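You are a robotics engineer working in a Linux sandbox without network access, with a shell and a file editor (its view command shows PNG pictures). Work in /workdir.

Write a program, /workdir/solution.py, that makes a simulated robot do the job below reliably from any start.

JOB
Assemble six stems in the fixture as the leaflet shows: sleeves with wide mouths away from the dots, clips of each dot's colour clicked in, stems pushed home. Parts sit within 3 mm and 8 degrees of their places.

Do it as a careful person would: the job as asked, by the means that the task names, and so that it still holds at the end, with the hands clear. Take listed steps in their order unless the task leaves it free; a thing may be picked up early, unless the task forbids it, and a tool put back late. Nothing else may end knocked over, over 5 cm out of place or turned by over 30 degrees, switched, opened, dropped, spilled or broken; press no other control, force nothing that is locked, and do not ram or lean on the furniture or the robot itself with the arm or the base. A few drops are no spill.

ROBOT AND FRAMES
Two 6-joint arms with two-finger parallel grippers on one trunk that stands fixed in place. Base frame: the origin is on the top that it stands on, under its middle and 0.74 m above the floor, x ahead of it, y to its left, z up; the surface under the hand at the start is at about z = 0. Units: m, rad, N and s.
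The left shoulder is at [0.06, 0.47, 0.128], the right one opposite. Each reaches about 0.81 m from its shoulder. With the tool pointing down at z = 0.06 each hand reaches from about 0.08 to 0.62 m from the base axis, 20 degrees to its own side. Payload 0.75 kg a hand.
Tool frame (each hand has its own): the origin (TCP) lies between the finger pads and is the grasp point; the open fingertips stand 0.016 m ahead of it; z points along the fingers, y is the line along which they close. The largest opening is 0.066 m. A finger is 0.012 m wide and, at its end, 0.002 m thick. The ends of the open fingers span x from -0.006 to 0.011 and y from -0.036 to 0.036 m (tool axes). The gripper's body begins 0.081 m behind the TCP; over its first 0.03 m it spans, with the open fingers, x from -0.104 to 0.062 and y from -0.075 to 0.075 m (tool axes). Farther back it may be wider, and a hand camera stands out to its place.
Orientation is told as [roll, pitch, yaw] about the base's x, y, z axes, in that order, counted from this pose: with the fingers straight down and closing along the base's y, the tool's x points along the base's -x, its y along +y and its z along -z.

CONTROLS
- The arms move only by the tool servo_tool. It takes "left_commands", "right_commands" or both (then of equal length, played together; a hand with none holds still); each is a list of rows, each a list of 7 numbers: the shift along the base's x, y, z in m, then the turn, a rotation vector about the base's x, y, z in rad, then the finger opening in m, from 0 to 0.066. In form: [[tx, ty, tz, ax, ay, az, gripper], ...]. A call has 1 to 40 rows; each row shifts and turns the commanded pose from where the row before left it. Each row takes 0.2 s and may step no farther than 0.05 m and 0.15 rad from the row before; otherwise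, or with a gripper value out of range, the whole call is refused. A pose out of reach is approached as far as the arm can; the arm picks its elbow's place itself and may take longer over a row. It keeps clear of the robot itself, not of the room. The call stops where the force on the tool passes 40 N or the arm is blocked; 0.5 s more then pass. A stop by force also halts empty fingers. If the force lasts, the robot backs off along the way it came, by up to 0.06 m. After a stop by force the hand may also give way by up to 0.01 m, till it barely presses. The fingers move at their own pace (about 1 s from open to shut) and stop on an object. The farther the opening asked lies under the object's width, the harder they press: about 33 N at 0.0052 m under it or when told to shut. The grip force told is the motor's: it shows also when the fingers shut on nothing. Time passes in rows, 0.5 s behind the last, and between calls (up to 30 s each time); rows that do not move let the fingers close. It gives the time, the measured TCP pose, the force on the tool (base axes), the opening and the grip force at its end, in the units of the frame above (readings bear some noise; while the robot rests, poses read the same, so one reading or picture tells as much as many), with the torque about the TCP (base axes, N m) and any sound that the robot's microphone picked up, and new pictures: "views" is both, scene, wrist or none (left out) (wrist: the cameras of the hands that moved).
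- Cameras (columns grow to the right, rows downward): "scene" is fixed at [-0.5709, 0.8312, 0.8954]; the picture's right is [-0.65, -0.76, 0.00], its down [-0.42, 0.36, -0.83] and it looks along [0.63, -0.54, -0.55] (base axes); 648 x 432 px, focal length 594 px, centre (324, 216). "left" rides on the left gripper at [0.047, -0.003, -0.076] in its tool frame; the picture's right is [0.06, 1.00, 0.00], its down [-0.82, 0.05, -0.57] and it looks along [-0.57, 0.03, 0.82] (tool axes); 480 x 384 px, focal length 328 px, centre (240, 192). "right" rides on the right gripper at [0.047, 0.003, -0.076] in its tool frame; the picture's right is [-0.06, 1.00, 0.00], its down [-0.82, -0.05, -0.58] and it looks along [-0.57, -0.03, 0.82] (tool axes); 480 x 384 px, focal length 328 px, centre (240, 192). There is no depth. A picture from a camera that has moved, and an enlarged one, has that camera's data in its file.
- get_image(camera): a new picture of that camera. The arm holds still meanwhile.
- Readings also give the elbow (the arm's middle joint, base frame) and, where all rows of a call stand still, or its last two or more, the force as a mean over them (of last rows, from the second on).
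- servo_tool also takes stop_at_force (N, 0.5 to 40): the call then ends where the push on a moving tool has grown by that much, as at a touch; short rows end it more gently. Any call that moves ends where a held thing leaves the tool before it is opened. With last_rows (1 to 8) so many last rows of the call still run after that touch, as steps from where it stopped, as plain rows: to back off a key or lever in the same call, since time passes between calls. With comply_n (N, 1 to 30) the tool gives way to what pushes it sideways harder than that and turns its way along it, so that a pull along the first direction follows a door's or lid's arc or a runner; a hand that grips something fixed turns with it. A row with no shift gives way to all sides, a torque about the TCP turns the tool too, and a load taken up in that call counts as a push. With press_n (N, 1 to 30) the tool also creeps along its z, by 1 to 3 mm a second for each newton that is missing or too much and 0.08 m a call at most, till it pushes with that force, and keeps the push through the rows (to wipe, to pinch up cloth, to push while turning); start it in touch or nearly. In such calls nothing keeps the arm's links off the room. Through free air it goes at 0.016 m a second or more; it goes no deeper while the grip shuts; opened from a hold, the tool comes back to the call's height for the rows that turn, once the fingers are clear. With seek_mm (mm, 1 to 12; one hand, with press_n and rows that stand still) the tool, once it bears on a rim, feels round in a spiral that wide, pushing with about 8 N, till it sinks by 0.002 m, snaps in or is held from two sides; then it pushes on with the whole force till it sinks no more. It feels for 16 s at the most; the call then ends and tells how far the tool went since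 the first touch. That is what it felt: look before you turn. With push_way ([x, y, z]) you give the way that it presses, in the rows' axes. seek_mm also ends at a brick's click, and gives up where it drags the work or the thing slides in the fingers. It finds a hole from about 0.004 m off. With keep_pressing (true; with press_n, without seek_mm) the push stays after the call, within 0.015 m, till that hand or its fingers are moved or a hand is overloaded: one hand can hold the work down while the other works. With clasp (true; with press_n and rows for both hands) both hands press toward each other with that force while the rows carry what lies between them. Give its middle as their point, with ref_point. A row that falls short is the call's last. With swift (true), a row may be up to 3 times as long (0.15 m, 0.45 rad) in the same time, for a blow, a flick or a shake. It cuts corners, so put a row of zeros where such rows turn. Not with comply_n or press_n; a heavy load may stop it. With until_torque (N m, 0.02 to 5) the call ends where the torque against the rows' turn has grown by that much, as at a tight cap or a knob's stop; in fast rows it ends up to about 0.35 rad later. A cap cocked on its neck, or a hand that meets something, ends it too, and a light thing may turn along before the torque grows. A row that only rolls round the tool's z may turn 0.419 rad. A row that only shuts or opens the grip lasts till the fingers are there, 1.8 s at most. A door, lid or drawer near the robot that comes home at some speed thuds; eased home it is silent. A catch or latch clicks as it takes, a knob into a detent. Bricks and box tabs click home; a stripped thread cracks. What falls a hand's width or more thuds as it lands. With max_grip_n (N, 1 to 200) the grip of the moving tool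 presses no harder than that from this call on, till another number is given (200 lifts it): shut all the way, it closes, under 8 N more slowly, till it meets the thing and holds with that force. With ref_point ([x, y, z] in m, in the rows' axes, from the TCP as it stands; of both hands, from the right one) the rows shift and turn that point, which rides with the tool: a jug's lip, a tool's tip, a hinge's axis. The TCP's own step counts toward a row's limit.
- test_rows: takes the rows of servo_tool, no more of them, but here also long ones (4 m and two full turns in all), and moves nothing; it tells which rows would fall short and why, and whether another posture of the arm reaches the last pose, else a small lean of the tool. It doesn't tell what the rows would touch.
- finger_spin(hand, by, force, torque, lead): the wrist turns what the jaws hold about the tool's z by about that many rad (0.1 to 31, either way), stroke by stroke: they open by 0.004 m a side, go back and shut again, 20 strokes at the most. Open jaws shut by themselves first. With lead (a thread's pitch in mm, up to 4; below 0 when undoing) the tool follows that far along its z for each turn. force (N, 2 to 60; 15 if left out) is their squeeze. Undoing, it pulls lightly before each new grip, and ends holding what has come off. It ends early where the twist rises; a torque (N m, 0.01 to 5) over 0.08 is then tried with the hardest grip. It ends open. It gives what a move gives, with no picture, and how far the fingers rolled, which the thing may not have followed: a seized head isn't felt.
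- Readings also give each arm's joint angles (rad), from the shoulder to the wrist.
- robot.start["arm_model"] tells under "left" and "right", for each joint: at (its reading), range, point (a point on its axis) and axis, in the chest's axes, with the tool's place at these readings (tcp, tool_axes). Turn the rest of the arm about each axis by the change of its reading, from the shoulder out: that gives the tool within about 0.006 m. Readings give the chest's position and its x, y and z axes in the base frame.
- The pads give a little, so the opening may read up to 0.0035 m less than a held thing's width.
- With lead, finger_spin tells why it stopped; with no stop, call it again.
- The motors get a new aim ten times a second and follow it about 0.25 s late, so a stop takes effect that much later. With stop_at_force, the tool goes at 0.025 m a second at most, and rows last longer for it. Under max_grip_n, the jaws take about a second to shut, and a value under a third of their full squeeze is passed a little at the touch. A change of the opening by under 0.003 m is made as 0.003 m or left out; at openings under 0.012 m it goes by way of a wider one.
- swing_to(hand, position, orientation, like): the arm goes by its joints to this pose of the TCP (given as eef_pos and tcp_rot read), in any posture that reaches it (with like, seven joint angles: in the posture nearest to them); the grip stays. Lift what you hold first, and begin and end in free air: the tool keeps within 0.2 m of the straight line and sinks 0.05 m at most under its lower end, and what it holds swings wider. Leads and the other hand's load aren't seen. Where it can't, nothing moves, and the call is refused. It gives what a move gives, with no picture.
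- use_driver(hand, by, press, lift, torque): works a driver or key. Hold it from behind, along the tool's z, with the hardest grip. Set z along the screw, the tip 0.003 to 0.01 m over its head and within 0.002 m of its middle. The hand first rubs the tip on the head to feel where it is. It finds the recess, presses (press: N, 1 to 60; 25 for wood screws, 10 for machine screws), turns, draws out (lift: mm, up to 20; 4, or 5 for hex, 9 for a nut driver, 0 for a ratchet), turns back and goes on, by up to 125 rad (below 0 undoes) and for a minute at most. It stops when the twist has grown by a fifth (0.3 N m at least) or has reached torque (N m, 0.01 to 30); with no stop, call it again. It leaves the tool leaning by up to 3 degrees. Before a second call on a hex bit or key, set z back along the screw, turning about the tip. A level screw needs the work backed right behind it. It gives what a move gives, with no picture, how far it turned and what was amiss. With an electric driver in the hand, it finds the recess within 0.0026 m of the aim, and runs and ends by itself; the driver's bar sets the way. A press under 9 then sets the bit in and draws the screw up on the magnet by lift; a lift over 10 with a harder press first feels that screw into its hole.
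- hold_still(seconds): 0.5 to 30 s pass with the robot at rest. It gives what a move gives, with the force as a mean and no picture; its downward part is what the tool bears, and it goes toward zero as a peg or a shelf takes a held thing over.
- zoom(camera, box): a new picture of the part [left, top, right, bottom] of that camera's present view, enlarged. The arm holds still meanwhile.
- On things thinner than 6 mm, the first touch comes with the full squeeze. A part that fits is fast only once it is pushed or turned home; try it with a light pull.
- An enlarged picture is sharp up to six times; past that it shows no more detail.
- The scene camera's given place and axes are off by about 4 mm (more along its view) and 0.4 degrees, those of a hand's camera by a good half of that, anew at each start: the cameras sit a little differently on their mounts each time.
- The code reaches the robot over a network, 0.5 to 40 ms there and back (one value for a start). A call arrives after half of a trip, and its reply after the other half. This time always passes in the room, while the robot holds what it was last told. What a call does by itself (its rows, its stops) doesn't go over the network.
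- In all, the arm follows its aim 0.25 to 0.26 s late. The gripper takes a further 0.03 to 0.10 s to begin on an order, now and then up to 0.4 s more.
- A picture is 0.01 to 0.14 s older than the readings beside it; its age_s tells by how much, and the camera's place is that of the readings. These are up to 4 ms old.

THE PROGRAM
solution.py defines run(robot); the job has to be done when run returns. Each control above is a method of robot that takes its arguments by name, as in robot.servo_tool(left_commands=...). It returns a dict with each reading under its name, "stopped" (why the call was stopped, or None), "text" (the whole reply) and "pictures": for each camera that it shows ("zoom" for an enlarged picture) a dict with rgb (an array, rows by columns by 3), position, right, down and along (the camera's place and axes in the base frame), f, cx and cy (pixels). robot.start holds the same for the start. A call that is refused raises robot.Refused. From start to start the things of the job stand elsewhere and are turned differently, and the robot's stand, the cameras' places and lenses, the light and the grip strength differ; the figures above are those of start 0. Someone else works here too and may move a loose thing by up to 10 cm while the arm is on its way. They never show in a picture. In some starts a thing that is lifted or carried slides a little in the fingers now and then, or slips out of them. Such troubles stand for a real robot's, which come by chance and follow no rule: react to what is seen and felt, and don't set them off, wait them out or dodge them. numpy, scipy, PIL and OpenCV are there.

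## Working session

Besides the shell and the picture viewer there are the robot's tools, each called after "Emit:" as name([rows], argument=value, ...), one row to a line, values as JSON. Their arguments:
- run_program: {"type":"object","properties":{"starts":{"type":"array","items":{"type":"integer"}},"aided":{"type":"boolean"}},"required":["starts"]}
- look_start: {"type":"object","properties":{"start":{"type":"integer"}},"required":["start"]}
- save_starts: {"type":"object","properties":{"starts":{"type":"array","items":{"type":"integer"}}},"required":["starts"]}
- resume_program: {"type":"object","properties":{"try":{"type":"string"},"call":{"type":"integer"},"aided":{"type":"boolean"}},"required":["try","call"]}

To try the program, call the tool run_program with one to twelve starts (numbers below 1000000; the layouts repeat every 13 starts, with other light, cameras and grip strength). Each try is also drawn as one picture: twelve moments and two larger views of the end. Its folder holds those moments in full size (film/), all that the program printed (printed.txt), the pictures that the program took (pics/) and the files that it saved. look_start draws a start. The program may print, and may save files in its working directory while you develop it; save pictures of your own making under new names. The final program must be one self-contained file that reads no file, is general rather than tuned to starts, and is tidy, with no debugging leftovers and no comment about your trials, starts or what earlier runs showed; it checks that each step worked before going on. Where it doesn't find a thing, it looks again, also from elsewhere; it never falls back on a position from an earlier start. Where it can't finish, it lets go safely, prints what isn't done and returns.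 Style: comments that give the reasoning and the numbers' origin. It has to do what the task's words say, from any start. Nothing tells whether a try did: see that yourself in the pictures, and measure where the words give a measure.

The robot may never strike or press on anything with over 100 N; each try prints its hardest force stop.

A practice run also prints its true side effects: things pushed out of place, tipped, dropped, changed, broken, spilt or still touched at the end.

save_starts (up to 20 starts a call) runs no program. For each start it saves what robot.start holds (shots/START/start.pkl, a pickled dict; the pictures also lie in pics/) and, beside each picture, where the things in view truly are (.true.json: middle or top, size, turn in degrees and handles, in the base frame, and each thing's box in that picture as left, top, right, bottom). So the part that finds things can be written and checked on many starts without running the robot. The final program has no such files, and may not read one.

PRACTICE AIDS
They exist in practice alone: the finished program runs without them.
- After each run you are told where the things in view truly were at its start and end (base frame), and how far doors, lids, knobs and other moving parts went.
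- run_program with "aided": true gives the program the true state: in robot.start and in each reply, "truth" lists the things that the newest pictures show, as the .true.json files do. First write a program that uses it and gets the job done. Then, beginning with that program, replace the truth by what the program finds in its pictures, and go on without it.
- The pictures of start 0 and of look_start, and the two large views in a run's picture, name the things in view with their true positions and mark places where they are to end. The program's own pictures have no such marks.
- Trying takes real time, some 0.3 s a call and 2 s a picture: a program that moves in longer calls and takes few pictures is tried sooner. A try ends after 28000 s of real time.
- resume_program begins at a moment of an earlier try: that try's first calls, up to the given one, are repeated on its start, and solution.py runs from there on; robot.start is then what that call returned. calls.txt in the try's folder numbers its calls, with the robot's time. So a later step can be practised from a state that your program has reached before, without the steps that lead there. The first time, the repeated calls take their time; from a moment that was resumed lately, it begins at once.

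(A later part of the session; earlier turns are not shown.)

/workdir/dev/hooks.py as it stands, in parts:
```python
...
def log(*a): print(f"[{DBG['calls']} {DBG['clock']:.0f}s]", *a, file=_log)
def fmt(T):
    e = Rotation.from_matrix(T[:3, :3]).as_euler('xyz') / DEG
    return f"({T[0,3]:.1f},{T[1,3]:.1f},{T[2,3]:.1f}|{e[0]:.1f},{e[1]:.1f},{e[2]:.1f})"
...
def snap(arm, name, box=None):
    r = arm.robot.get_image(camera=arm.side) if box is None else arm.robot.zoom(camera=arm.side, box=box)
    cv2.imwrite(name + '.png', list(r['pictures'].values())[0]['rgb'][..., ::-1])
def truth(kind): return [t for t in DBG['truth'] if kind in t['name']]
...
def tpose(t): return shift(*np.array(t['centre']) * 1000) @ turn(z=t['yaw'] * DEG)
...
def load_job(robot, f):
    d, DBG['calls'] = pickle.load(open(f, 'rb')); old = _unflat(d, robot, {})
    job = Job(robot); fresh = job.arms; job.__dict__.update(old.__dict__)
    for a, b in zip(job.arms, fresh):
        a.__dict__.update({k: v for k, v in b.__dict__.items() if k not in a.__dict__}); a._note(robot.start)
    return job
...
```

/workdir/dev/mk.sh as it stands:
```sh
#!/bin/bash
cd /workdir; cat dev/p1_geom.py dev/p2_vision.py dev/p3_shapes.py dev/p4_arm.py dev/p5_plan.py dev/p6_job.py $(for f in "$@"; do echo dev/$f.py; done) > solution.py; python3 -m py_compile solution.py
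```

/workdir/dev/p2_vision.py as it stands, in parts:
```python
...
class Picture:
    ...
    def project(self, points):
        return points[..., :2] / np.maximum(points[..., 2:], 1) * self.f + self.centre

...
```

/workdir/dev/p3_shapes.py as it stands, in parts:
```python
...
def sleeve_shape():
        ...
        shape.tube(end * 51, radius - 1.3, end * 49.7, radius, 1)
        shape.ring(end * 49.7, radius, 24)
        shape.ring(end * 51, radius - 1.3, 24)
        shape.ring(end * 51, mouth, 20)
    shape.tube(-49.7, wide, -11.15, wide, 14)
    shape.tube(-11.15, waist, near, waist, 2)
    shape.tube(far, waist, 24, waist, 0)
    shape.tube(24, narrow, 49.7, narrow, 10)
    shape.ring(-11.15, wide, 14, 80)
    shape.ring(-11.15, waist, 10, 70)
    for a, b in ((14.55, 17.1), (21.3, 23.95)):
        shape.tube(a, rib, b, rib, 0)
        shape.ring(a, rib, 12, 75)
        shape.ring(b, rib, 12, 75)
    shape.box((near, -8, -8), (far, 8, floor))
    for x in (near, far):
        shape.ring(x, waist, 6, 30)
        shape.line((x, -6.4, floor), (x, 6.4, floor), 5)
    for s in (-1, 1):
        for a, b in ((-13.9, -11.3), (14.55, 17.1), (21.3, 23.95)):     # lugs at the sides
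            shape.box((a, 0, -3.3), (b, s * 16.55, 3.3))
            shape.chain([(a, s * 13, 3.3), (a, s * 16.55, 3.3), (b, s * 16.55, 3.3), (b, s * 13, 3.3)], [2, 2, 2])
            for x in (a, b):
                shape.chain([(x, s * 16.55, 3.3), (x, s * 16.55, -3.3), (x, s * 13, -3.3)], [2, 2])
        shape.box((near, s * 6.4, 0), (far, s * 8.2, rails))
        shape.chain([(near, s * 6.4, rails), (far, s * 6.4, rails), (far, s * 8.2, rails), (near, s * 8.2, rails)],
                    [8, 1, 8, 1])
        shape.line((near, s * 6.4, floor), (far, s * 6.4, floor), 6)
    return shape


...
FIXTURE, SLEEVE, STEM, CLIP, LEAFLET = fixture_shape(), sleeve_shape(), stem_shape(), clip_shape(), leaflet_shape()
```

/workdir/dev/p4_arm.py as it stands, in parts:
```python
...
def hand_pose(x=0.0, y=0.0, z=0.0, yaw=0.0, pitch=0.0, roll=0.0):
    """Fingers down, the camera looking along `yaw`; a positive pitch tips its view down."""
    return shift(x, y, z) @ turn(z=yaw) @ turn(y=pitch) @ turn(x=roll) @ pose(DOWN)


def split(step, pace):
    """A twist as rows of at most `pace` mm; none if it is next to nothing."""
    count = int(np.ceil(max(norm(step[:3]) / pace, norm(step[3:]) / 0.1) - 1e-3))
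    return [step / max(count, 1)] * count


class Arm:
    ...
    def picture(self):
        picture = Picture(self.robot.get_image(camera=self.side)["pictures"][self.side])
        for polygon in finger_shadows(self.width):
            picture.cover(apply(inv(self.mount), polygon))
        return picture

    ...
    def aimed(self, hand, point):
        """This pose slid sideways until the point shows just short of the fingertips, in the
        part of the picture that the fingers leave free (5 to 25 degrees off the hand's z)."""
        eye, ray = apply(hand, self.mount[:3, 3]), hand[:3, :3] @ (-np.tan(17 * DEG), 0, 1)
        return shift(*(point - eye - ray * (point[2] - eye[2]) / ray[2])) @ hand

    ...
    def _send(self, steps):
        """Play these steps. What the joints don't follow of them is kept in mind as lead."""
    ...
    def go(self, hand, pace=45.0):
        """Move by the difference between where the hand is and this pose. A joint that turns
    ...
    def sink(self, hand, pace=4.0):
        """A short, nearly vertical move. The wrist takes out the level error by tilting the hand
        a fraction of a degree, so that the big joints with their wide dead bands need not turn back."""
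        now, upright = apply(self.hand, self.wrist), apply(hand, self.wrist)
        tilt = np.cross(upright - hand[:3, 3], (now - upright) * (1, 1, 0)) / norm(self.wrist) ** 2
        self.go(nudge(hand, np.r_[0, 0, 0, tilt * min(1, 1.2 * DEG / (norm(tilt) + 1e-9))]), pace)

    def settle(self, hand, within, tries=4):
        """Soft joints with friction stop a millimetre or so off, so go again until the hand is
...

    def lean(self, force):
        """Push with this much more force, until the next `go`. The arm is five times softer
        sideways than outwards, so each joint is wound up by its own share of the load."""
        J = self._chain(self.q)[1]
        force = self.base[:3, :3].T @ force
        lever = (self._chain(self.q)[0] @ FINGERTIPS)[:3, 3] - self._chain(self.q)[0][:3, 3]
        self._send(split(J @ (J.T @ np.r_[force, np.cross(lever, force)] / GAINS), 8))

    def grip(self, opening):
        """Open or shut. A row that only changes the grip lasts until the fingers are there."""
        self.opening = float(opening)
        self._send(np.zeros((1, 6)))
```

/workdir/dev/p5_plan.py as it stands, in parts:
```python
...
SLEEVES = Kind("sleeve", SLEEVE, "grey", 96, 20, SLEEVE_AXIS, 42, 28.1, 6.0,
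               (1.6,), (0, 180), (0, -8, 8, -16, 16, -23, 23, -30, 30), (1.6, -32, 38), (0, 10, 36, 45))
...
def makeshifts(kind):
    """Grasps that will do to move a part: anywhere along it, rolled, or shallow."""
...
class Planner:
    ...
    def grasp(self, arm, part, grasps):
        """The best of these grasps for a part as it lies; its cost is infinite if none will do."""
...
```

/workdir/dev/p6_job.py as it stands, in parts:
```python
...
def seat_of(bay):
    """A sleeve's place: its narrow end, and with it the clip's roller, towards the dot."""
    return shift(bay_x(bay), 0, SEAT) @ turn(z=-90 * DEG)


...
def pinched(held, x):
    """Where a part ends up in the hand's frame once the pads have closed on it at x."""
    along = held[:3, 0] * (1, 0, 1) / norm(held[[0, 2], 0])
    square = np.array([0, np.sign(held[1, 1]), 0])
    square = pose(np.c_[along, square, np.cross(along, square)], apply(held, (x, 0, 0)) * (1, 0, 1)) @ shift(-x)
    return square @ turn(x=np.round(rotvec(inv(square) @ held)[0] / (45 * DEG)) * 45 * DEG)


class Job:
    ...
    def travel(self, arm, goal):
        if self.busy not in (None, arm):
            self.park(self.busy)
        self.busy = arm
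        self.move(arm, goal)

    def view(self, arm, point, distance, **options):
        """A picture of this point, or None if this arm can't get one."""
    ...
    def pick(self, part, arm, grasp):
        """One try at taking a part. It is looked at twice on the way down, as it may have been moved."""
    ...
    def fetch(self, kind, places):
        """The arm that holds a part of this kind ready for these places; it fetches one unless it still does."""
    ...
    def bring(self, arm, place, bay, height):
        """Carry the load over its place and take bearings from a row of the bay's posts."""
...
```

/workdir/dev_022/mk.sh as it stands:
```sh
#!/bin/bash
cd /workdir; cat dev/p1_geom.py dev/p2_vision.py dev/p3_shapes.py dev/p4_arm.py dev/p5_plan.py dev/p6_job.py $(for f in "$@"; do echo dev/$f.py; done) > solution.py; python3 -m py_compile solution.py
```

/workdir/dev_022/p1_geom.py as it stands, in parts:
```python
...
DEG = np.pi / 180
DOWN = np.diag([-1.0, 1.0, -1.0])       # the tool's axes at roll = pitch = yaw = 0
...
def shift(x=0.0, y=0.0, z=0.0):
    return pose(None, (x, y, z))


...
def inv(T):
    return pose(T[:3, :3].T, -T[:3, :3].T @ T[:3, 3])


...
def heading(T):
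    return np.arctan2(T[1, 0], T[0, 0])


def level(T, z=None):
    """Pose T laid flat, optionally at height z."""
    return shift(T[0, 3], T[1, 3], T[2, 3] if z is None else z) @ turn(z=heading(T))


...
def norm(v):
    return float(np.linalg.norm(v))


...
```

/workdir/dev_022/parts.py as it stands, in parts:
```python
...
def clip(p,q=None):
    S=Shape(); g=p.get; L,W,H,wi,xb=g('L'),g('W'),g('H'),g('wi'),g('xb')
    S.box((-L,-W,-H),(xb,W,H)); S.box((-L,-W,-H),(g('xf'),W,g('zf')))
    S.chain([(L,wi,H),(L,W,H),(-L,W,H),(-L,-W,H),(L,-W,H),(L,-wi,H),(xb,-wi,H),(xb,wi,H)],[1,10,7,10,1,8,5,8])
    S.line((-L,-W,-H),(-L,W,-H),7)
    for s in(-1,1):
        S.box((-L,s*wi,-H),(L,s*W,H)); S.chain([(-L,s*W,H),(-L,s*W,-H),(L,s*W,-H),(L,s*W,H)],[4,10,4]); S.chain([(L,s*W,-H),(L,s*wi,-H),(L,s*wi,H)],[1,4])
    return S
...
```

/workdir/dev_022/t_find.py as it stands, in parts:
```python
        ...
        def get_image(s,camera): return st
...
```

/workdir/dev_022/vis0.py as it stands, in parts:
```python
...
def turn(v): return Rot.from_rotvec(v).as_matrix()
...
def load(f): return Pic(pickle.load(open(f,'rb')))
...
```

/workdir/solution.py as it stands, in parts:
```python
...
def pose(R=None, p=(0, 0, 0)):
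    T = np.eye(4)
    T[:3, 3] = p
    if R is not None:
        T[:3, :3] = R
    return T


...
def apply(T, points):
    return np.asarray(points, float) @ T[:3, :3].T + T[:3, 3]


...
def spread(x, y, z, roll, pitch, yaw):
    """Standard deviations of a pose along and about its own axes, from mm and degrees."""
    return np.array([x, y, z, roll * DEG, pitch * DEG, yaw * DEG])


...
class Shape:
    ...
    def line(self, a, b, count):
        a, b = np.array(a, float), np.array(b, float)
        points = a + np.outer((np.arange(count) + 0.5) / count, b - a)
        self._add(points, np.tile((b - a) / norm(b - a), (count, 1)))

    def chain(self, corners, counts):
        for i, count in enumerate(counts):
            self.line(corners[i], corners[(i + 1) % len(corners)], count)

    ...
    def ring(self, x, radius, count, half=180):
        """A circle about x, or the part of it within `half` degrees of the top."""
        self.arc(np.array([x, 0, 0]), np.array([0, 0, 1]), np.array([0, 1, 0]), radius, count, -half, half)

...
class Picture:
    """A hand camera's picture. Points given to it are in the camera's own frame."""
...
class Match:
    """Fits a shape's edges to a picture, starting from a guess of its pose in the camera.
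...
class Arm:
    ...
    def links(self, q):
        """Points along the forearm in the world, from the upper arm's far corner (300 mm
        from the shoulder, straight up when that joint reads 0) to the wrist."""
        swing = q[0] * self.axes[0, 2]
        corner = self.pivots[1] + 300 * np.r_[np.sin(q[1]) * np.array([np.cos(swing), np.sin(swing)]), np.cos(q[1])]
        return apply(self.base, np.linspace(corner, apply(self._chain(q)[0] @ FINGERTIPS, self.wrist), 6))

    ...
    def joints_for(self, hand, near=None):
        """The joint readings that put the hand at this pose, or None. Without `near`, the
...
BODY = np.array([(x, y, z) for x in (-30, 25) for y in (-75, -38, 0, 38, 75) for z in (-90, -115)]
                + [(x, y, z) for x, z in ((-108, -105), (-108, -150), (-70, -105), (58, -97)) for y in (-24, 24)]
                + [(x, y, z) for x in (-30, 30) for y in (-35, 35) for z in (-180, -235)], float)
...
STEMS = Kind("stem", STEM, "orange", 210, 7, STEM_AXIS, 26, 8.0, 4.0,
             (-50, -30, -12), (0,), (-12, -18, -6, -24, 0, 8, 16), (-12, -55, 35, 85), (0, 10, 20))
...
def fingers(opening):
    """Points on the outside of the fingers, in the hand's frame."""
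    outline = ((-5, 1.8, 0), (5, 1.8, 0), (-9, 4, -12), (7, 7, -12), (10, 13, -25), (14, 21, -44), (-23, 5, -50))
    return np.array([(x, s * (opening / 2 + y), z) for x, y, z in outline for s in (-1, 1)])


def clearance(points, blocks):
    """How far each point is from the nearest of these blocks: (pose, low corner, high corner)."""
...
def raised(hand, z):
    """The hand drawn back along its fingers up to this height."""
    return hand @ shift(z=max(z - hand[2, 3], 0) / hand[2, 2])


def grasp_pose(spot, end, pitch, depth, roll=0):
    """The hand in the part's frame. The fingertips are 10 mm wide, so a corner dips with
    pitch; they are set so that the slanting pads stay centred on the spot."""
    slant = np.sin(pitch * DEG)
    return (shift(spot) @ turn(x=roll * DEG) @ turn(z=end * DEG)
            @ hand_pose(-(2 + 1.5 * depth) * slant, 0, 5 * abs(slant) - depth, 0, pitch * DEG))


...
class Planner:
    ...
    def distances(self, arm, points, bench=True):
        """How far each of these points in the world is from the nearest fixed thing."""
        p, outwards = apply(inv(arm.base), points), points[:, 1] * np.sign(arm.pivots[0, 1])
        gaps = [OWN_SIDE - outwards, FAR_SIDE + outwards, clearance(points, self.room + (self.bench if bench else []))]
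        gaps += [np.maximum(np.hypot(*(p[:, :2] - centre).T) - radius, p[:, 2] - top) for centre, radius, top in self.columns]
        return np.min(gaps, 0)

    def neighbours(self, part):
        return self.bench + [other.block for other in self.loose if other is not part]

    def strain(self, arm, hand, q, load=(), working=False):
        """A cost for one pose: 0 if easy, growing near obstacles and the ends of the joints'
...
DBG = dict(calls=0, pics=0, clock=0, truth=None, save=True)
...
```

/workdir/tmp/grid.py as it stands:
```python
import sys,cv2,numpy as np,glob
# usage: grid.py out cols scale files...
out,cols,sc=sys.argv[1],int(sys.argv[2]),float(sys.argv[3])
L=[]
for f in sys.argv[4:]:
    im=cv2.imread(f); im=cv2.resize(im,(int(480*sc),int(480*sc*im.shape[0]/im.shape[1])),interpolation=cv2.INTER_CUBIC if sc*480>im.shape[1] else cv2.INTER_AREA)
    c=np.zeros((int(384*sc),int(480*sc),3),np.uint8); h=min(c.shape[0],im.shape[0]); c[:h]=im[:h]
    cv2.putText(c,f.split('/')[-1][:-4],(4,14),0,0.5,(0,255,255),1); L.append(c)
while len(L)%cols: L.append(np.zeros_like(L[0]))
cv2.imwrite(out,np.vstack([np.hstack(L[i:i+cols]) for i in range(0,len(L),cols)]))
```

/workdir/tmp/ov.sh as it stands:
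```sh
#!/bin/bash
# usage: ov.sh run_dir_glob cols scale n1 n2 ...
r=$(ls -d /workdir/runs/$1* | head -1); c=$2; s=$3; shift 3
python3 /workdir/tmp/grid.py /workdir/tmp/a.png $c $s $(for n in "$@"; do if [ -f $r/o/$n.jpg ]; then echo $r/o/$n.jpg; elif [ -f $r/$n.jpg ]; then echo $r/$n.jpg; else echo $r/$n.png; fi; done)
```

View /workdir/tmp/a.png

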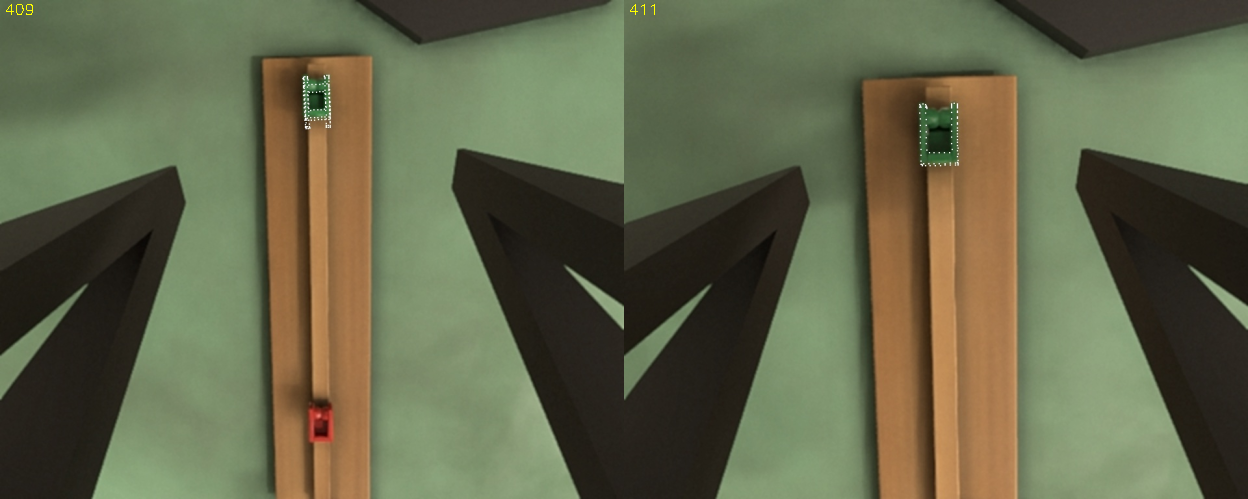

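```bash
cd /workdir; python3 - <<'E'
import re
p='dev/p4_arm.py'; s=open(p).read()
s=s.replace('''    def lean(self, force):''','''    def rock(self, frame, corners):
        """Move the aim through these offsets, given in the frame's axes, and back."""
        way = np.diff([(0, 0, 0), *corners, (0, 0, 0)], axis=0) @ frame[:3, :3].T @ self.base[:3, :3]
        self._send([row for step in way for row in split(np.r_[step, 0, 0, 0], 3)])

    def lean(self, force):''')
open(p,'w').write(s)
E
cat > dev/x10.py <<'E'
def main(robot):
    job = load_job(robot, '/workdir/runs/027_start5/ck/fit_sleeve3.pkl')
    arm = job.fetch(SLEEVES, [shift(z=z) @ seat_of(b) for b in (3, 4) for z in (0, 28)])
    for i, (bay, al, ac) in enumerate([(3, -2.5, 0), (4, 2.5, 0), (3, 0, 2.5), (4, -2.5, -2), (3, 2.5, -2), (4, 0, 0), (3, -4, 0), (4, 4, 0), (3, -1.5, 0), (4, -1.5, 0)]):
        seat = seat_of(bay); job.bring(arm, seat, bay, 50)
        hand = seat @ inv(arm.held); off = seat @ shift(al, ac) @ inv(arm.held)
        arm.go(shift(z=26) @ off, 25); arm.go(shift(z=16) @ off, 8); arm.settle(shift(z=16) @ off, (1.0, 4), 2)
        for z in (8, -1.5): arm.sink(shift(z=z) @ off)
        def st(tag):
            arm.robot.get_image(camera=arm.side); t = [t for t in truth('sleeve') if t['centre'][2] > .028 and t['centre'][0] > .315]
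            log('EXP', i, tag, (inv(seat) @ arm.hand @ arm.held)[:3, 3].round(1), arm.force.round(0), round(arm.width, 1), [(np.round(np.array(t['centre']) * 1000).astype(int).tolist(), t['yaw'], t['tilt']) for t in t])
        st(f'down {al} {ac}')
        arm.rock(seat, [(4 - al, 3 - ac, -1), (6 - al, -3 - ac, -1), (-5 - al, -3 - ac, -1), (-5 - al, 3 - ac, -1), (2 - al, -ac, -1)]); st('rocked')
        arm.grip(42); st('released'); arm.grip(0)
        arm.held = pinched(inv(arm.hand) @ seat, 1.6)
        arm.go(shift(z=20) @ arm.hand, 10)
E
dev/mk.sh hooks x10; grep CHECKPOINT runs/027_start5/log.txt | head -7
```

```text
[49 99s] CHECKPOINT fit_sleeve0 49
[73 132s] CHECKPOINT fit_clip0 73
[106 163s] CHECKPOINT fit_stem0 106
[169 229s] CHECKPOINT fit_sleeve1 169
[190 263s] CHECKPOINT fit_sleeve2 190
[217 298s] CHECKPOINT fit_sleeve3 217
[243 330s] CHECKPOINT fit_sleeve4 243
```

Emit:
resume_program(try="027_start5", call=217, aided=true)

```text
start 5: the program ran to its end; ended at 475 s after 163 calls; force stops 0; side effects: sb sleeve3 is still touched; picture: runs/028_start5/film.png
truly, at the start (base frame, m): large grey sleeve middle [0.366, -0.23, 0.013], turned -104.0 degrees; thick orange stem middle [0.153, 0.221, 0.006], turned -61.0 degrees; large grey sleeve middle [0.311, -0.489, 0.013], turned 24.0 degrees; thick orange stem middle [0.271, 0.249, 0.006], turned -100.0 degrees; large grey sleeve middle [0.263, -0.361, 0.013], turned 73.0 degrees; thick orange stem middle [0.551, 0.349, 0.006], turned 43.0 degrees; large grey sleeve middle [0.333, -0.357, 0.013], turned -93.0 degrees; thick orange stem middle [0.335, 0.223, 0.006], turned -96.0 degrees; large grey sleeve middle [0.458, -0.407, 0.013], turned 95.0 degrees; thick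 orange stem middle [0.391, 0.304, 0.006], turned -87.0 degrees; large grey sleeve middle [0.497, -0.279, 0.013], turned 176.0 degrees; thick orange stem middle [0.43, 0.306, 0.006], turned -90.0 degrees; red clip middle [0.187, -0.164, 0.02], turned -100.0 degrees; blue clip middle [0.173, -0.239, 0.02], turned -100.0 degrees; green clip middle [0.16, -0.314, 0.02], turned -100.0 degrees; blue clip middle [0.167, -0.276, 0.02], turned -100.0 degrees
truly, at the end (base frame, m): large grey sleeve middle [0.421, -0.24, 0.013], turned -114.0 degrees; thick orange stem middle [0.193, -0.031, 0.043], turned -91.0 degrees; large grey sleeve middle [0.243, 0.002, 0.043], turned -90.0 degrees; thick orange stem middle [0.271, 0.249, 0.006], turned -100.0 degrees; large grey sleeve middle [0.263, -0.361, 0.013], turned 73.0 degrees; thick orange stem middle [0.551, 0.349, 0.006], turned 43.0 degrees; large grey sleeve middle [0.388, 0.002, 0.056], turned -90.0 degrees; thick orange stem middle [0.335, 0.223, 0.006], turned -96.0 degrees; large grey sleeve middle [0.29, 0.001, 0.043], turned -90.0 degrees; thick orange stem middle [0.391, 0.304, 0.006], turned -87.0 degrees; large grey sleeve middle [0.194, 0.001, 0.044], turned -91.0 degrees; thick orange stem middle [0.43, 0.306, 0.006], turned -90.0 degrees; red clip middle [0.194, -0.001, 0.057], turned -91.0 degrees; blue clip middle [0.173, -0.239, 0.02], turned -100.0 degrees; green clip middle [0.16, -0.314, 0.02], turned -100.0 degrees; blue clip middle [0.167, -0.276, 0.02], turned -100.0 degrees
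```

```bash
cd /workdir; r=$(ls -d runs/* | tail -1); echo $r; grep -E "EXP|MISHAP" $r/log.txt | cut -c1-150
```

```text
runs/028_start5
[235 322s] EXP 0 down -2.5 0 [-3.4  0.5  3.7] [0. 1. 7.] 27.9 [([339, 5, 46], -90.0, 4)]
[237 326s] EXP 0 rocked [-0.8  0.3  0.4] [-3. -8.  3.] 27.9 [([339, 2, 43], -90.0, 1)]
[239 327s] EXP 0 released [-0.6 -0.5 -3.6] [-3. -5.  1.] 41.8 [([339, 2, 43], -90.0, 0)]
[249 338s] EXP 1 down 2.5 0 [2.6 0.8 4.6] [-3. -3.  8.] 26.8 [([387, -1, 47], -90.0, 3)]
[251 341s] EXP 1 rocked [-0.3  0.5  0.5] [7. 9. 7.] 26.6 [([387, 2, 43], -90.0, 1)]
[253 342s] EXP 1 released [ 1.6 -1.6 -4. ] [1. 3. 1.] 41.8 [([387, 1, 43], -90.0, 0)]
[265 354s] EXP 2 down 0 2.5 [-0.8  0.8  1.5] [-1. -2.  9.] 29.5 [([340, 3, 44], -91.0, 2)]
[267 358s] EXP 2 rocked [-0.6  0.5  0.4] [-6. -6.  3.] 29.3 [([339, 2, 43], -90.0, 0)]
[269 359s] EXP 2 released [ 0.3  1.  -3.1] [-3. -4.  2.] 42.2 [([339, 2, 43], -90.0, 0)]
[281 370s] EXP 3 down -2.5 -2 [-0.   0.2  0.8] [2. 0. 3.] 29.3 [([387, 2, 43], -90.0, 1)]
[283 374s] EXP 3 rocked [-0.1  0.5  0.4] [-1. -2.  3.] 29.3 [([387, 2, 43], -90.0, 1)]
[285 375s] EXP 3 released [-0.4 -1.  -0.3] [-0. -3.  2.] 42.2 [([387, 2, 43], -90.0, 0)]
[296 386s] EXP 4 down 2.5 -2 [ 2.1 -0.2  2.7] [ 1. -0.  8.] 28.4 [([339, 0, 46], -90.0, 4)]
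[298 390s] EXP 4 rocked [ 0.  -0.6 -2.1] [7. 9. 5.] 28.2 [([338, 2, 43], -90.0, 1)]
[300 391s] EXP 4 released [ 5.2  4.1 -5.6] [8. 8. 3.] 41.8 [([339, 2, 43], -90.0, 0)]
[312 403s] EXP 5 down 0 0 [-1.2  0.2  2.8] [-1. -0.  8.] 27.5 [([387, 3, 46], -90.0, 4)]
[314 407s] EXP 5 rocked [-0.1  1.   1.1] [ 3.  5. 10.] 27.5 [([387, 2, 43], -90.0, 0)]
[316 408s] EXP 5 released [-1.2 -4.   1.7] [-1.  0. 11.] 41.4 [([387, 2, 43], -90.0, 0)]
[328 420s] EXP 6 down -4 0 [-0.9  1.1  0.9] [-1. -3. 10.] 27.5 [([340, 3, 44], -91.0, 2)]
[330 424s] EXP 6 rocked [-0.4  0.7 -0. ] [ -4. -10.   5.] 27.5 [([339, 2, 43], -91.0, 1)]
[332 425s] EXP 6 released [-0.   4.8  0.7] [-3. -7.  6.] 40.9 [([339, 2, 43], -90.0, 0)]
[344 437s] EXP 7 down 4 0 [4.5 0.3 4.6] [ 0. -1. 10.] 27.5 [([387, -2, 46], -90.0, 4)]
[346 440s] EXP 7 rocked [0.2 0.1 0.8] [5. 7. 8.] 27.3 [([387, 2, 43], -90.0, 1)]
[348 441s] EXP 7 released [-0.1 -5.8  1.3] [0. 3. 8.] 41.4 [([387, 2, 43], -91.0, 0)]
[360 453s] EXP 8 down -1.5 0 [-0.5  0.   1.5] [ 1. -0. 10.] 27.5 [([339, 3, 45], -89.0, 3)]
[362 457s] EXP 8 rocked [-0.4 -0.3  0.1] [-2. -4.  7.] 27.3 [([339, 2, 43], -90.0, 2)]
[364 458s] EXP 8 released [ 1.   5.3 -0.3] [ 0. -5.  3.] 41.4 [([339, 2, 43], -90.0, 0)]
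[374 468s] EXP 9 down -1.5 0 [-1.5  0.3  2. ] [-1. -0.  5.] 27.3 [([387, 3, 46], -90.0, 4)]
[376 472s] EXP 9 rocked [-0.4  0.5 -0.4] [-6. -8.  4.] 27.3 [([387, 2, 43], -90.0, 2)]
[378 473s] EXP 9 released [-0.7 -4.3  0.2] [-7. -9.  7.] 41.6 [([387, 2, 43], -90.0, 0)]
```

```bash
cd /workdir; cat > tmp/t1.py <<'E'
import sys; sys.path.insert(0,'/workdir'); import os; os.chdir('/workdir/tmp')
from solution import *
for run,x in (('027_start7',-169),('027_start5',-160)):
  class R: 
    start=pickle.load(open(f'/workdir/runs/{run}/start.pkl','rb')); Refused=Exception
  job=load_job(R(),f'/workdir/runs/{run}/ck/fit_stem0.pkl'); plan=job.plan; arm=job.arms[1]
  part=[p for p in plan.loose if p.kind is STEMS and abs(p.pose[0,3]-x)<5][0]
  for spot,pitch in ((-50,-12),(-30,-12),(-12,-12)):
    h=part.pose@grasp_pose(spot,0,pitch,4)
    for hh in (h,raised(h,55),raised(h,90)):
        q=arm.joints_for(hh); body=apply(hh,BODY)
        print(spot,pitch,round(hh[2,3]),round(float(plan.strain(arm,hh,q)),1),q.round(2),plan.distances(arm,body).min().round(),plan.distances(arm,arm.links(q)).round()-26, clearance(apply(hh,fingers(26)),plan.neighbours(part)).min().round())
E
python3 tmp/t1.py
```

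```text
-50 -12 3 0.0 [ 1.08 -0.18  2.57  0.27  0.58 -0.8 ] 72.0 [ 52.  99. 143. 101.  76. 109.] 21.0
-50 -12 55 3.6 [ 1.05 -0.36  2.51  0.22  0.82 -0.76] 83.0 [  7.  60. 113. 127.  98. 120.] 44.0
-50 -12 90 inf [ 1.03 -0.46  2.45  0.2   0.98 -0.76] 93.0 [-14.  42.  97. 143. 124. 114.] 79.0
-30 -12 3 0.0 [ 1.13 -0.12  2.51  0.25  0.58 -0.73] 70.0 [ 65. 113. 145. 102.  93. 126.] 21.0
-30 -12 55 1.2 [ 1.1  -0.3   2.46  0.21  0.81 -0.7 ] 91.0 [ 19.  74. 128. 129.  99. 136.] 44.0
-30 -12 90 inf [ 1.09 -0.4   2.4   0.19  0.96 -0.7 ] 98.0 [ -3.  54. 112. 146. 125. 130.] 79.0
-12 -12 3 0.0 [ 1.17 -0.08  2.46  0.24  0.58 -0.69] 66.0 [ 77. 126. 146. 103. 108. 133.] 21.0
-12 -12 55 0.0 [ 1.15 -0.25  2.41  0.2   0.8  -0.66] 106.0 [ 31.  87. 143. 131. 100. 152.] 44.0
-12 -12 90 3.4 [ 1.13 -0.34  2.36  0.19  0.94 -0.65] 113.0 [  8.  67. 126. 149. 127. 145.] 79.0
-50 -12 3 5.3 [ 1.33 -0.29  2.68 -0.11  0.53  0.36] 49.0 [ 12.  63. 114.  98.  57.  95.] 116.0
-50 -12 55 inf [ 1.34 -0.5   2.61 -0.08  0.81  0.34] 58.0 [-45.  15.  76. 120.  94.  85.] 123.0Traceback (most recent call last):
  File "/workdir/tmp/t1.py", line 12, in <module>
    print(spot,pitch,round(hh[2,3]),round(float(plan.strain(arm,hh,q)),1),q.round(2),plan.distances(arm,body).min().round(),plan.distances(arm,arm.links(q)).round()-26, clearance(apply(hh,fingers(26)),plan.neighbours(part)).min().round())
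                                                                          ^^^^^^^
AttributeError: 'NoneType' object has no attribute 'round'
```

```bash
cd /workdir; cat > dev/x11.py <<'E'
def main(robot):
    job = load_job(robot, '/workdir/runs/027_start5/ck/fit_sleeve0.pkl'); plan = job.plan; arm = job.arms[0]
    def tr(kind, p):
        b = apply(inv(arm.base), p) / 1000; t = min(truth(kind), key=lambda t: norm(np.array(t['centre'][:2]) - b[:2]))
        return t, arm.base @ tpose(t)
    def shot(name, kind, p, half):
        job.view(arm, p, 260); t, T = tr(kind, p); log('EXP', name, fmt(T), t['yaw'], t['tilt'], t.get('size'))
        arm.go(arm.aimed(hand_pose(0, 0, 70, heading(arm.hand @ pose(DOWN))), T[:3, 3])); pic = arm.picture()
        pickle.dump(dict(data={k: v for k, v in pic.data.items() if k != 'rgb'}, png=cv2.imencode('.png', pic.rgb)[1], free=np.packbits(pic.free), arm=pic.arm, T=T, tilt=t['tilt']), open(f'{name}.pkl', 'wb'))
        c = pic.project(apply(inv(arm.camera), T[:3, 3])); h = half * pic.f / 170
        snap(arm, name, [int(v) for v in np.clip([c[0] - 1.25 * h, c[1] - h, c[0] + 1.25 * h, c[1] + h], 0, [480, 384, 480, 384])]); return T
    part = min((p for p in plan.loose if p.kind is SLEEVES), key=lambda p: norm(p.pose[:2, 3] - (49, -231))); T = part.pose
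    for i in range(5):
        hand = level(T) @ grasp_pose(1.6, 180, 0, -1); arm.opening = 42
        job.travel(arm, raised(hand, 70)); arm.go(shift(z=12) @ hand); arm.settle(hand, (1.5, 1.2)); arm.grip(0); log('EXP width', arm.width)
        arm.go(shift(z=30) @ hand, 10); put = level(T, 17.5) @ turn(x=45 * DEG) @ inv(level(T)) @ hand
        arm.go(shift(z=25) @ put); arm.go(shift(z=6) @ put, 10); arm.go(put, 8); log('EXP width', arm.width); arm.grip(36); arm.go(arm.hand @ shift(z=-40), 15)
        T = shot(f's{i}', 'sleeve', T[:3, 3], 60)
    for i, part in enumerate([p for p in plan.loose if p.kind.shape is CLIP and p.pose[1, 3] < 0]):
        g = plan.grasp(arm, part, makeshifts(part.kind)); job.pick(part, arm, g)
        if not arm.load: continue
        goal = hand_pose(-60 + 25 * i, -170 - 20 * (i % 2) - (i > 2) * 120, 90, 90 * DEG); job.travel(arm, shift(-30) @ goal); arm.load = None; arm.opening = 30; arm.go(goal, 15)
        shot(f'c{i}', 'clip', goal[:3, 3] * (1, 1, 0), 20)
E
dev/mk.sh hooks x11
```

```text
(no output)
```

Emit:
resume_program(try="027_start5", call=49, aided=true)

```text
start 5: the program ran to its end; ended at 296 s after 187 calls; force stops 0; side effects: none; picture: runs/029_start5/film.png
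truly, at the start (base frame, m): large grey sleeve middle [0.366, -0.23, 0.013], turned -104.0 degrees; thick orange stem middle [0.153, 0.221, 0.006], turned -61.0 degrees; large grey sleeve middle [0.311, -0.489, 0.013], turned 24.0 degrees; thick orange stem middle [0.271, 0.249, 0.006], turned -100.0 degrees; large grey sleeve middle [0.263, -0.361, 0.013], turned 73.0 degrees; thick orange stem middle [0.551, 0.349, 0.006], turned 43.0 degrees; large grey sleeve middle [0.333, -0.357, 0.013], turned -93.0 degrees; thick orange stem middle [0.335, 0.223, 0.006], turned -96.0 degrees; large grey sleeve middle [0.458, -0.407, 0.013], turned 95.0 degrees; thick orange stem middle [0.391, 0.304, 0.006], turned -87.0 degrees; large grey sleeve middle [0.497, -0.279, 0.013], turned 176.0 degrees; thick orange stem middle [0.43, 0.306, 0.006], turned -90.0 degrees; red clip middle [0.187, -0.164, 0.02], turned -100.0 degrees; blue clip middle [0.173, -0.239, 0.02], turned -100.0 degrees; green clip middle [0.16, -0.314, 0.02], turned -100.0 degrees; blue clip middle [0.167, -0.276, 0.02], turned -100.0 degrees
truly, at the end (base frame, m):
```

```bash
cd /workdir; r=$(ls -d runs/* | tail -1); echo $r; grep -E "EXP|MISHAP" $r/log.txt | cut -c1-150; tmp/ov.sh 029 4 0.7 s0 s1 s2 s3 s4 c0 c1 c2 c3 c4 c5
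```

```text
runs/029_start5
[56 112s] EXP width 15.8
[60 118s] EXP width 15.6
[65 124s] EXP s0 (57.8,-230.8,13.2|-0.0,0.0,-104.1) -104.0 42 [0.102, 0.034, 0.025]
[72 131s] EXP width 26.0
[76 137s] EXP width 25.3
[81 143s] EXP s1 (75.8,-234.9,12.1|-0.0,0.0,-102.1) -102.0 0 [0.102, 0.034, 0.025]
[88 149s] EXP width 27.900000000000002
[92 156s] EXP width 27.900000000000002
[97 162s] EXP s2 (83.8,-233.9,12.1|-0.0,0.0,-103.1) -103.0 0 [0.102, 0.034, 0.025]
[106 171s] EXP width 16.299999999999997
[110 177s] EXP width 15.8
[115 183s] EXP s3 (91.8,-233.9,13.1|-0.0,0.0,-104.1) -104.0 42 [0.102, 0.034, 0.025]
[122 189s] EXP width 26.0
[126 196s] EXP width 25.1
[131 202s] EXP s4 (109.8,-236.9,12.1|-0.0,0.0,-103.1) -103.0 0 [0.102, 0.034, 0.025]
[148 218s] EXP c0 (-89.8,-171.7,3.7|-0.0,0.0,-90.0) -90.0 0 [0.017, 0.011, 0.008]
[165 233s] EXP c1 (-66.0,-170.6,3.9|0.1,0.0,50.0) 50.0 180 [0.017, 0.011, 0.008]
[182 248s] EXP c2 (-65.9,-170.3,4.0|0.1,0.0,50.0) 50.0 180 [0.017, 0.011, 0.008]
[199 262s] EXP c3 (-66.1,-170.2,4.0|0.1,0.0,49.9) 50.0 180 [0.017, 0.011, 0.008]
[216 278s] EXP c4 (-66.1,-170.3,4.1|0.1,0.0,49.9) 50.0 180 [0.017, 0.011, 0.008]
[233 294s] EXP c5 (-66.1,-170.4,4.2|0.1,0.0,49.9) 50.0 180 [0.017, 0.011, 0.008]
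```

View /workdir/tmp/a.png

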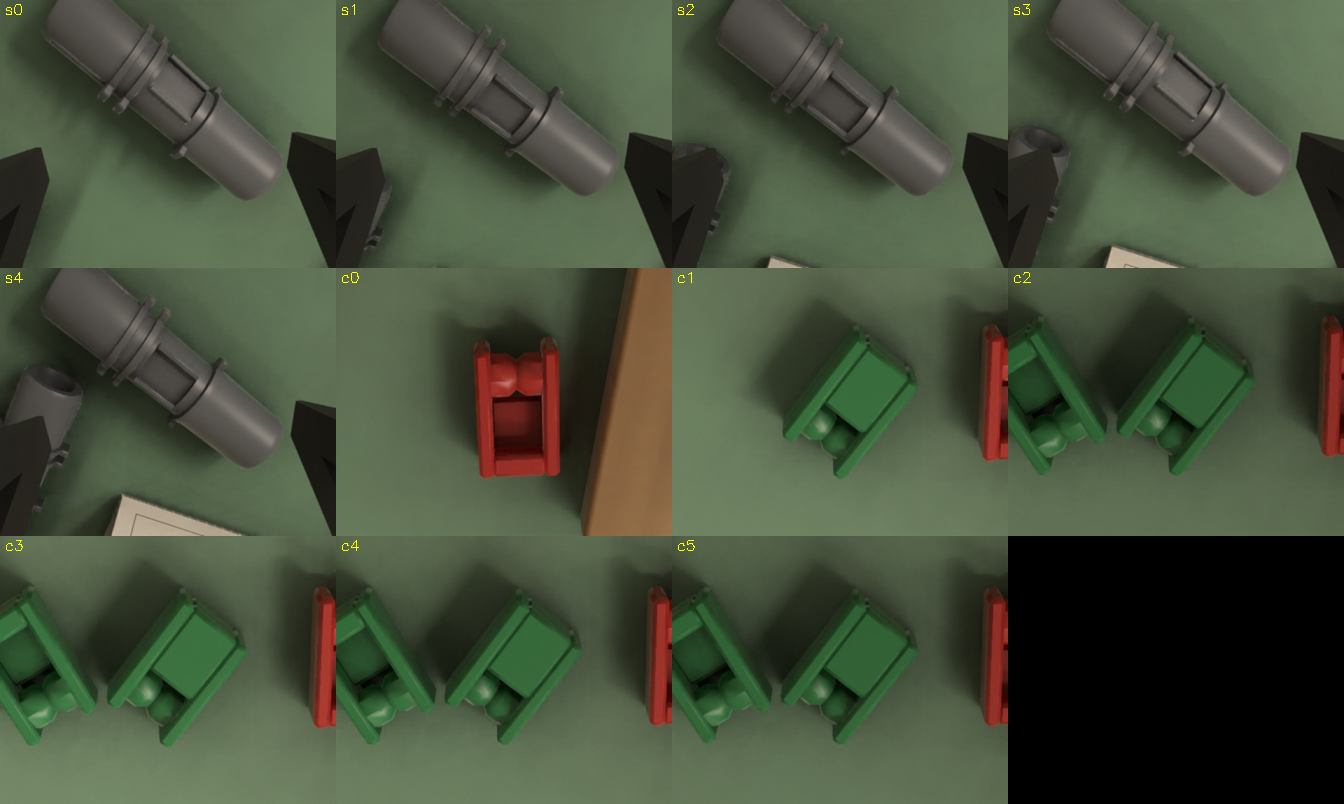

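```bash
cd /workdir; python3 - <<'E'
p='dev/p3_shapes.py'; s=open(p).read()
s=s.replace('''    shape.ring(-11.15, wide, 14, 80)
    shape.ring(-11.15, waist, 10, 70)''','''    shape.ring(-11.15, wide, 30)
    shape.ring(-11.15, waist, 24)''')
s=s.replace('''        shape.ring(a, rib, 12, 75)
        shape.ring(b, rib, 12, 75)''','''        shape.ring(a, rib, 28)
        shape.ring(b, rib, 28)''')
s=s.replace('''            shape.chain([(a, s * 13, 3.3), (a, s * 16.55, 3.3), (b, s * 16.55, 3.3), (b, s * 13, 3.3)], [2, 2, 2])
            for x in (a, b):
                shape.chain([(x, s * 16.55, 3.3), (x, s * 16.55, -3.3), (x, s * 13, -3.3)], [2, 2])''','''            for z in (-3.3, 3.3):
                shape.chain([(a, s * 13, z), (a, s * 16.55, z), (b, s * 16.55, z), (b, s * 13, z)], [2, 2, 2])
            for x in (a, b):
                shape.line((x, s * 16.55, 3.3), (x, s * 16.55, -3.3), 2)''')
open(p,'w').write(s)
E
dev/mk.sh hooks; cat > tmp/t3.py <<'E'
import sys; sys.path.insert(0,'/workdir'); import os,glob,re; os.chdir('/workdir/tmp')
from solution import *
DBG['save']=False
R=[(0,12.5),(42,13.2),(-42,13.2),(90,17),(-90,17),(138,13),(-138,13),(180,12.5)]
def test(d,W,tag):
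    pic=Picture(dict(d['data'],rgb=cv2.imdecode(d['png'],1))); pic.free=np.unpackbits(d['free']).reshape(384,480)
    cam=d['arm']['hand']@d['arm']['mount']; out=[]
    for end in (0,np.pi):
        out.append([Match(pic,SLEEVE,inv(cam)@level(W,z)@turn(z=end)@turn(x=r*DEG),np.diag(spread(4,4,1.5,1,.5,2)**2)) for r,z in R])
    print(tag,round((inv(cam)@W)[2,3]),[int(m.merit) for m in out[0]],'rev',int(max(m.merit for m in out[1])),'score %.2f'%max(out[0],key=lambda m:m.merit).score)
for i in range(5):
    d=pickle.load(open(f'/workdir/runs/029_start5/s{i}.pkl','rb')); test(d,d['T'],f"s{i} {d['tilt']}")
for run,ns in (('027_start8',(311,313,316)),('027_start2',(286,288,292)),('027_start5',None),('027_start8',None),('027_start2',None)):
    if ns is None:
        L=open(f'/workdir/runs/{run}/log.txt').read()
        ns=[int(n) for n in re.findall(r'\[(\d+) \d+s\]   located sleeve \([-0-9.]+,[-0-9.]+,12\.',L) if int(n)<290][::2]
    for n in ns:
        d=pickle.load(open(f'/workdir/runs/{run}/o/{n}.pkl','rb')); m=max([m for m in d['ms'] if m['name']=='sleeve'],key=lambda m:m['score'])
        test(d,d['arm']['hand']@d['arm']['mount']@m['pose'],f'{run[-1]}:{n} {m["score"]:.2f}')
E
python3 tmp/t3.py
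```

```text
s0 42 149 [80, 128, 70, 90, 72, 81, 105, 78] rev 45 score 0.65
s1 0 152 [120, 78, 80, 84, 78, 79, 85, 101] rev 39 score 0.61
s2 0 153 [125, 78, 82, 81, 76, 76, 85, 102] rev 52 score 0.62
s3 42 149 [84, 131, 72, 99, 81, 82, 108, 80] rev 43 score 0.65
s4 0 151 [122, 70, 78, 83, 72, 75, 77, 99] rev 51 score 0.62
8:311 0.47 172 [70, 120, 73, 96, 94, 81, 92, 73] rev 57 score 0.65
8:313 0.38 117 [42, 90, 51, 50, 50, 51, 66, 42] rev 39 score 0.57
8:316 0.54 300 [106, 144, 103, 107, 107, 99, 114, 91] rev 63 score 0.66
2:286 0.44 171 [63, 129, 68, 55, 66, 72, 97, 62] rev 60 score 0.74
2:288 0.57 301 [113, 146, 121, 125, 132, 115, 129, 97] rev 90 score 0.65
2:292 0.43 118 [49, 129, 57, 64, 60, 62, 97, 51] rev 54 score 0.74
5:52 0.62 164 [109, 54, 55, 54, 56, 48, 55, 77] rev 40 score 0.62
5:172 0.70 167 [118, 57, 58, 72, 73, 59, 60, 80] rev 59 score 0.69
5:192 0.68 171 [123, 67, 67, 75, 82, 71, 66, 89] rev 55 score 0.65
5:201 0.63 125 [108, 50, 44, 58, 55, 46, 45, 79] rev 44 score 0.61
5:221 0.66 120 [112, 53, 55, 52, 58, 54, 52, 83] rev 39 score 0.65
5:247 0.63 122 [108, 56, 49, 54, 50, 48, 45, 74] rev 36 score 0.62
5:283 0.63 120 [108, 58, 67, 57, 65, 62, 57, 77] rev 45 score 0.60
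8:52 0.71 163 [137, 56, 60, 66, 59, 58, 55, 102] rev 59 score 0.69
8:161 0.68 166 [131, 69, 68, 75, 62, 65, 68, 101] rev 47 score 0.67
8:183 0.65 166 [116, 61, 56, 56, 61, 52, 56, 84] rev 48 score 0.63
8:203 0.65 166 [115, 64, 67, 60, 73, 58, 59, 80] rev 47 score 0.63
8:225 0.65 185 [99, 76, 52, 49, 48, 42, 50, 78] rev 46 score 0.66
8:246 0.71 172 [144, 72, 84, 74, 75, 69, 69, 108] rev 56 score 0.70
8:289 0.60 166 [68, 57, 57, 62, 61, 57, 57, 63] rev 30 score 0.58
2:52 0.74 157 [134, 65, 64, 77, 65, 61, 67, 94] rev 54 score 0.74
2:156 0.69 164 [135, 68, 75, 78, 84, 68, 65, 99] rev 48 score 0.68
2:179 0.77 174 [158, 80, 89, 79, 85, 87, 83, 118] rev 51 score 0.74
2:215 0.71 166 [135, 68, 62, 66, 60, 62, 60, 98] rev 59 score 0.71
2:240 0.73 178 [169, 106, 101, 84, 90, 94, 93, 126] rev 55 score 0.72
2:269 0.63 169 [81, 48, 57, 65, 58, 58, 52, 69] rev 33 score 0.62
```

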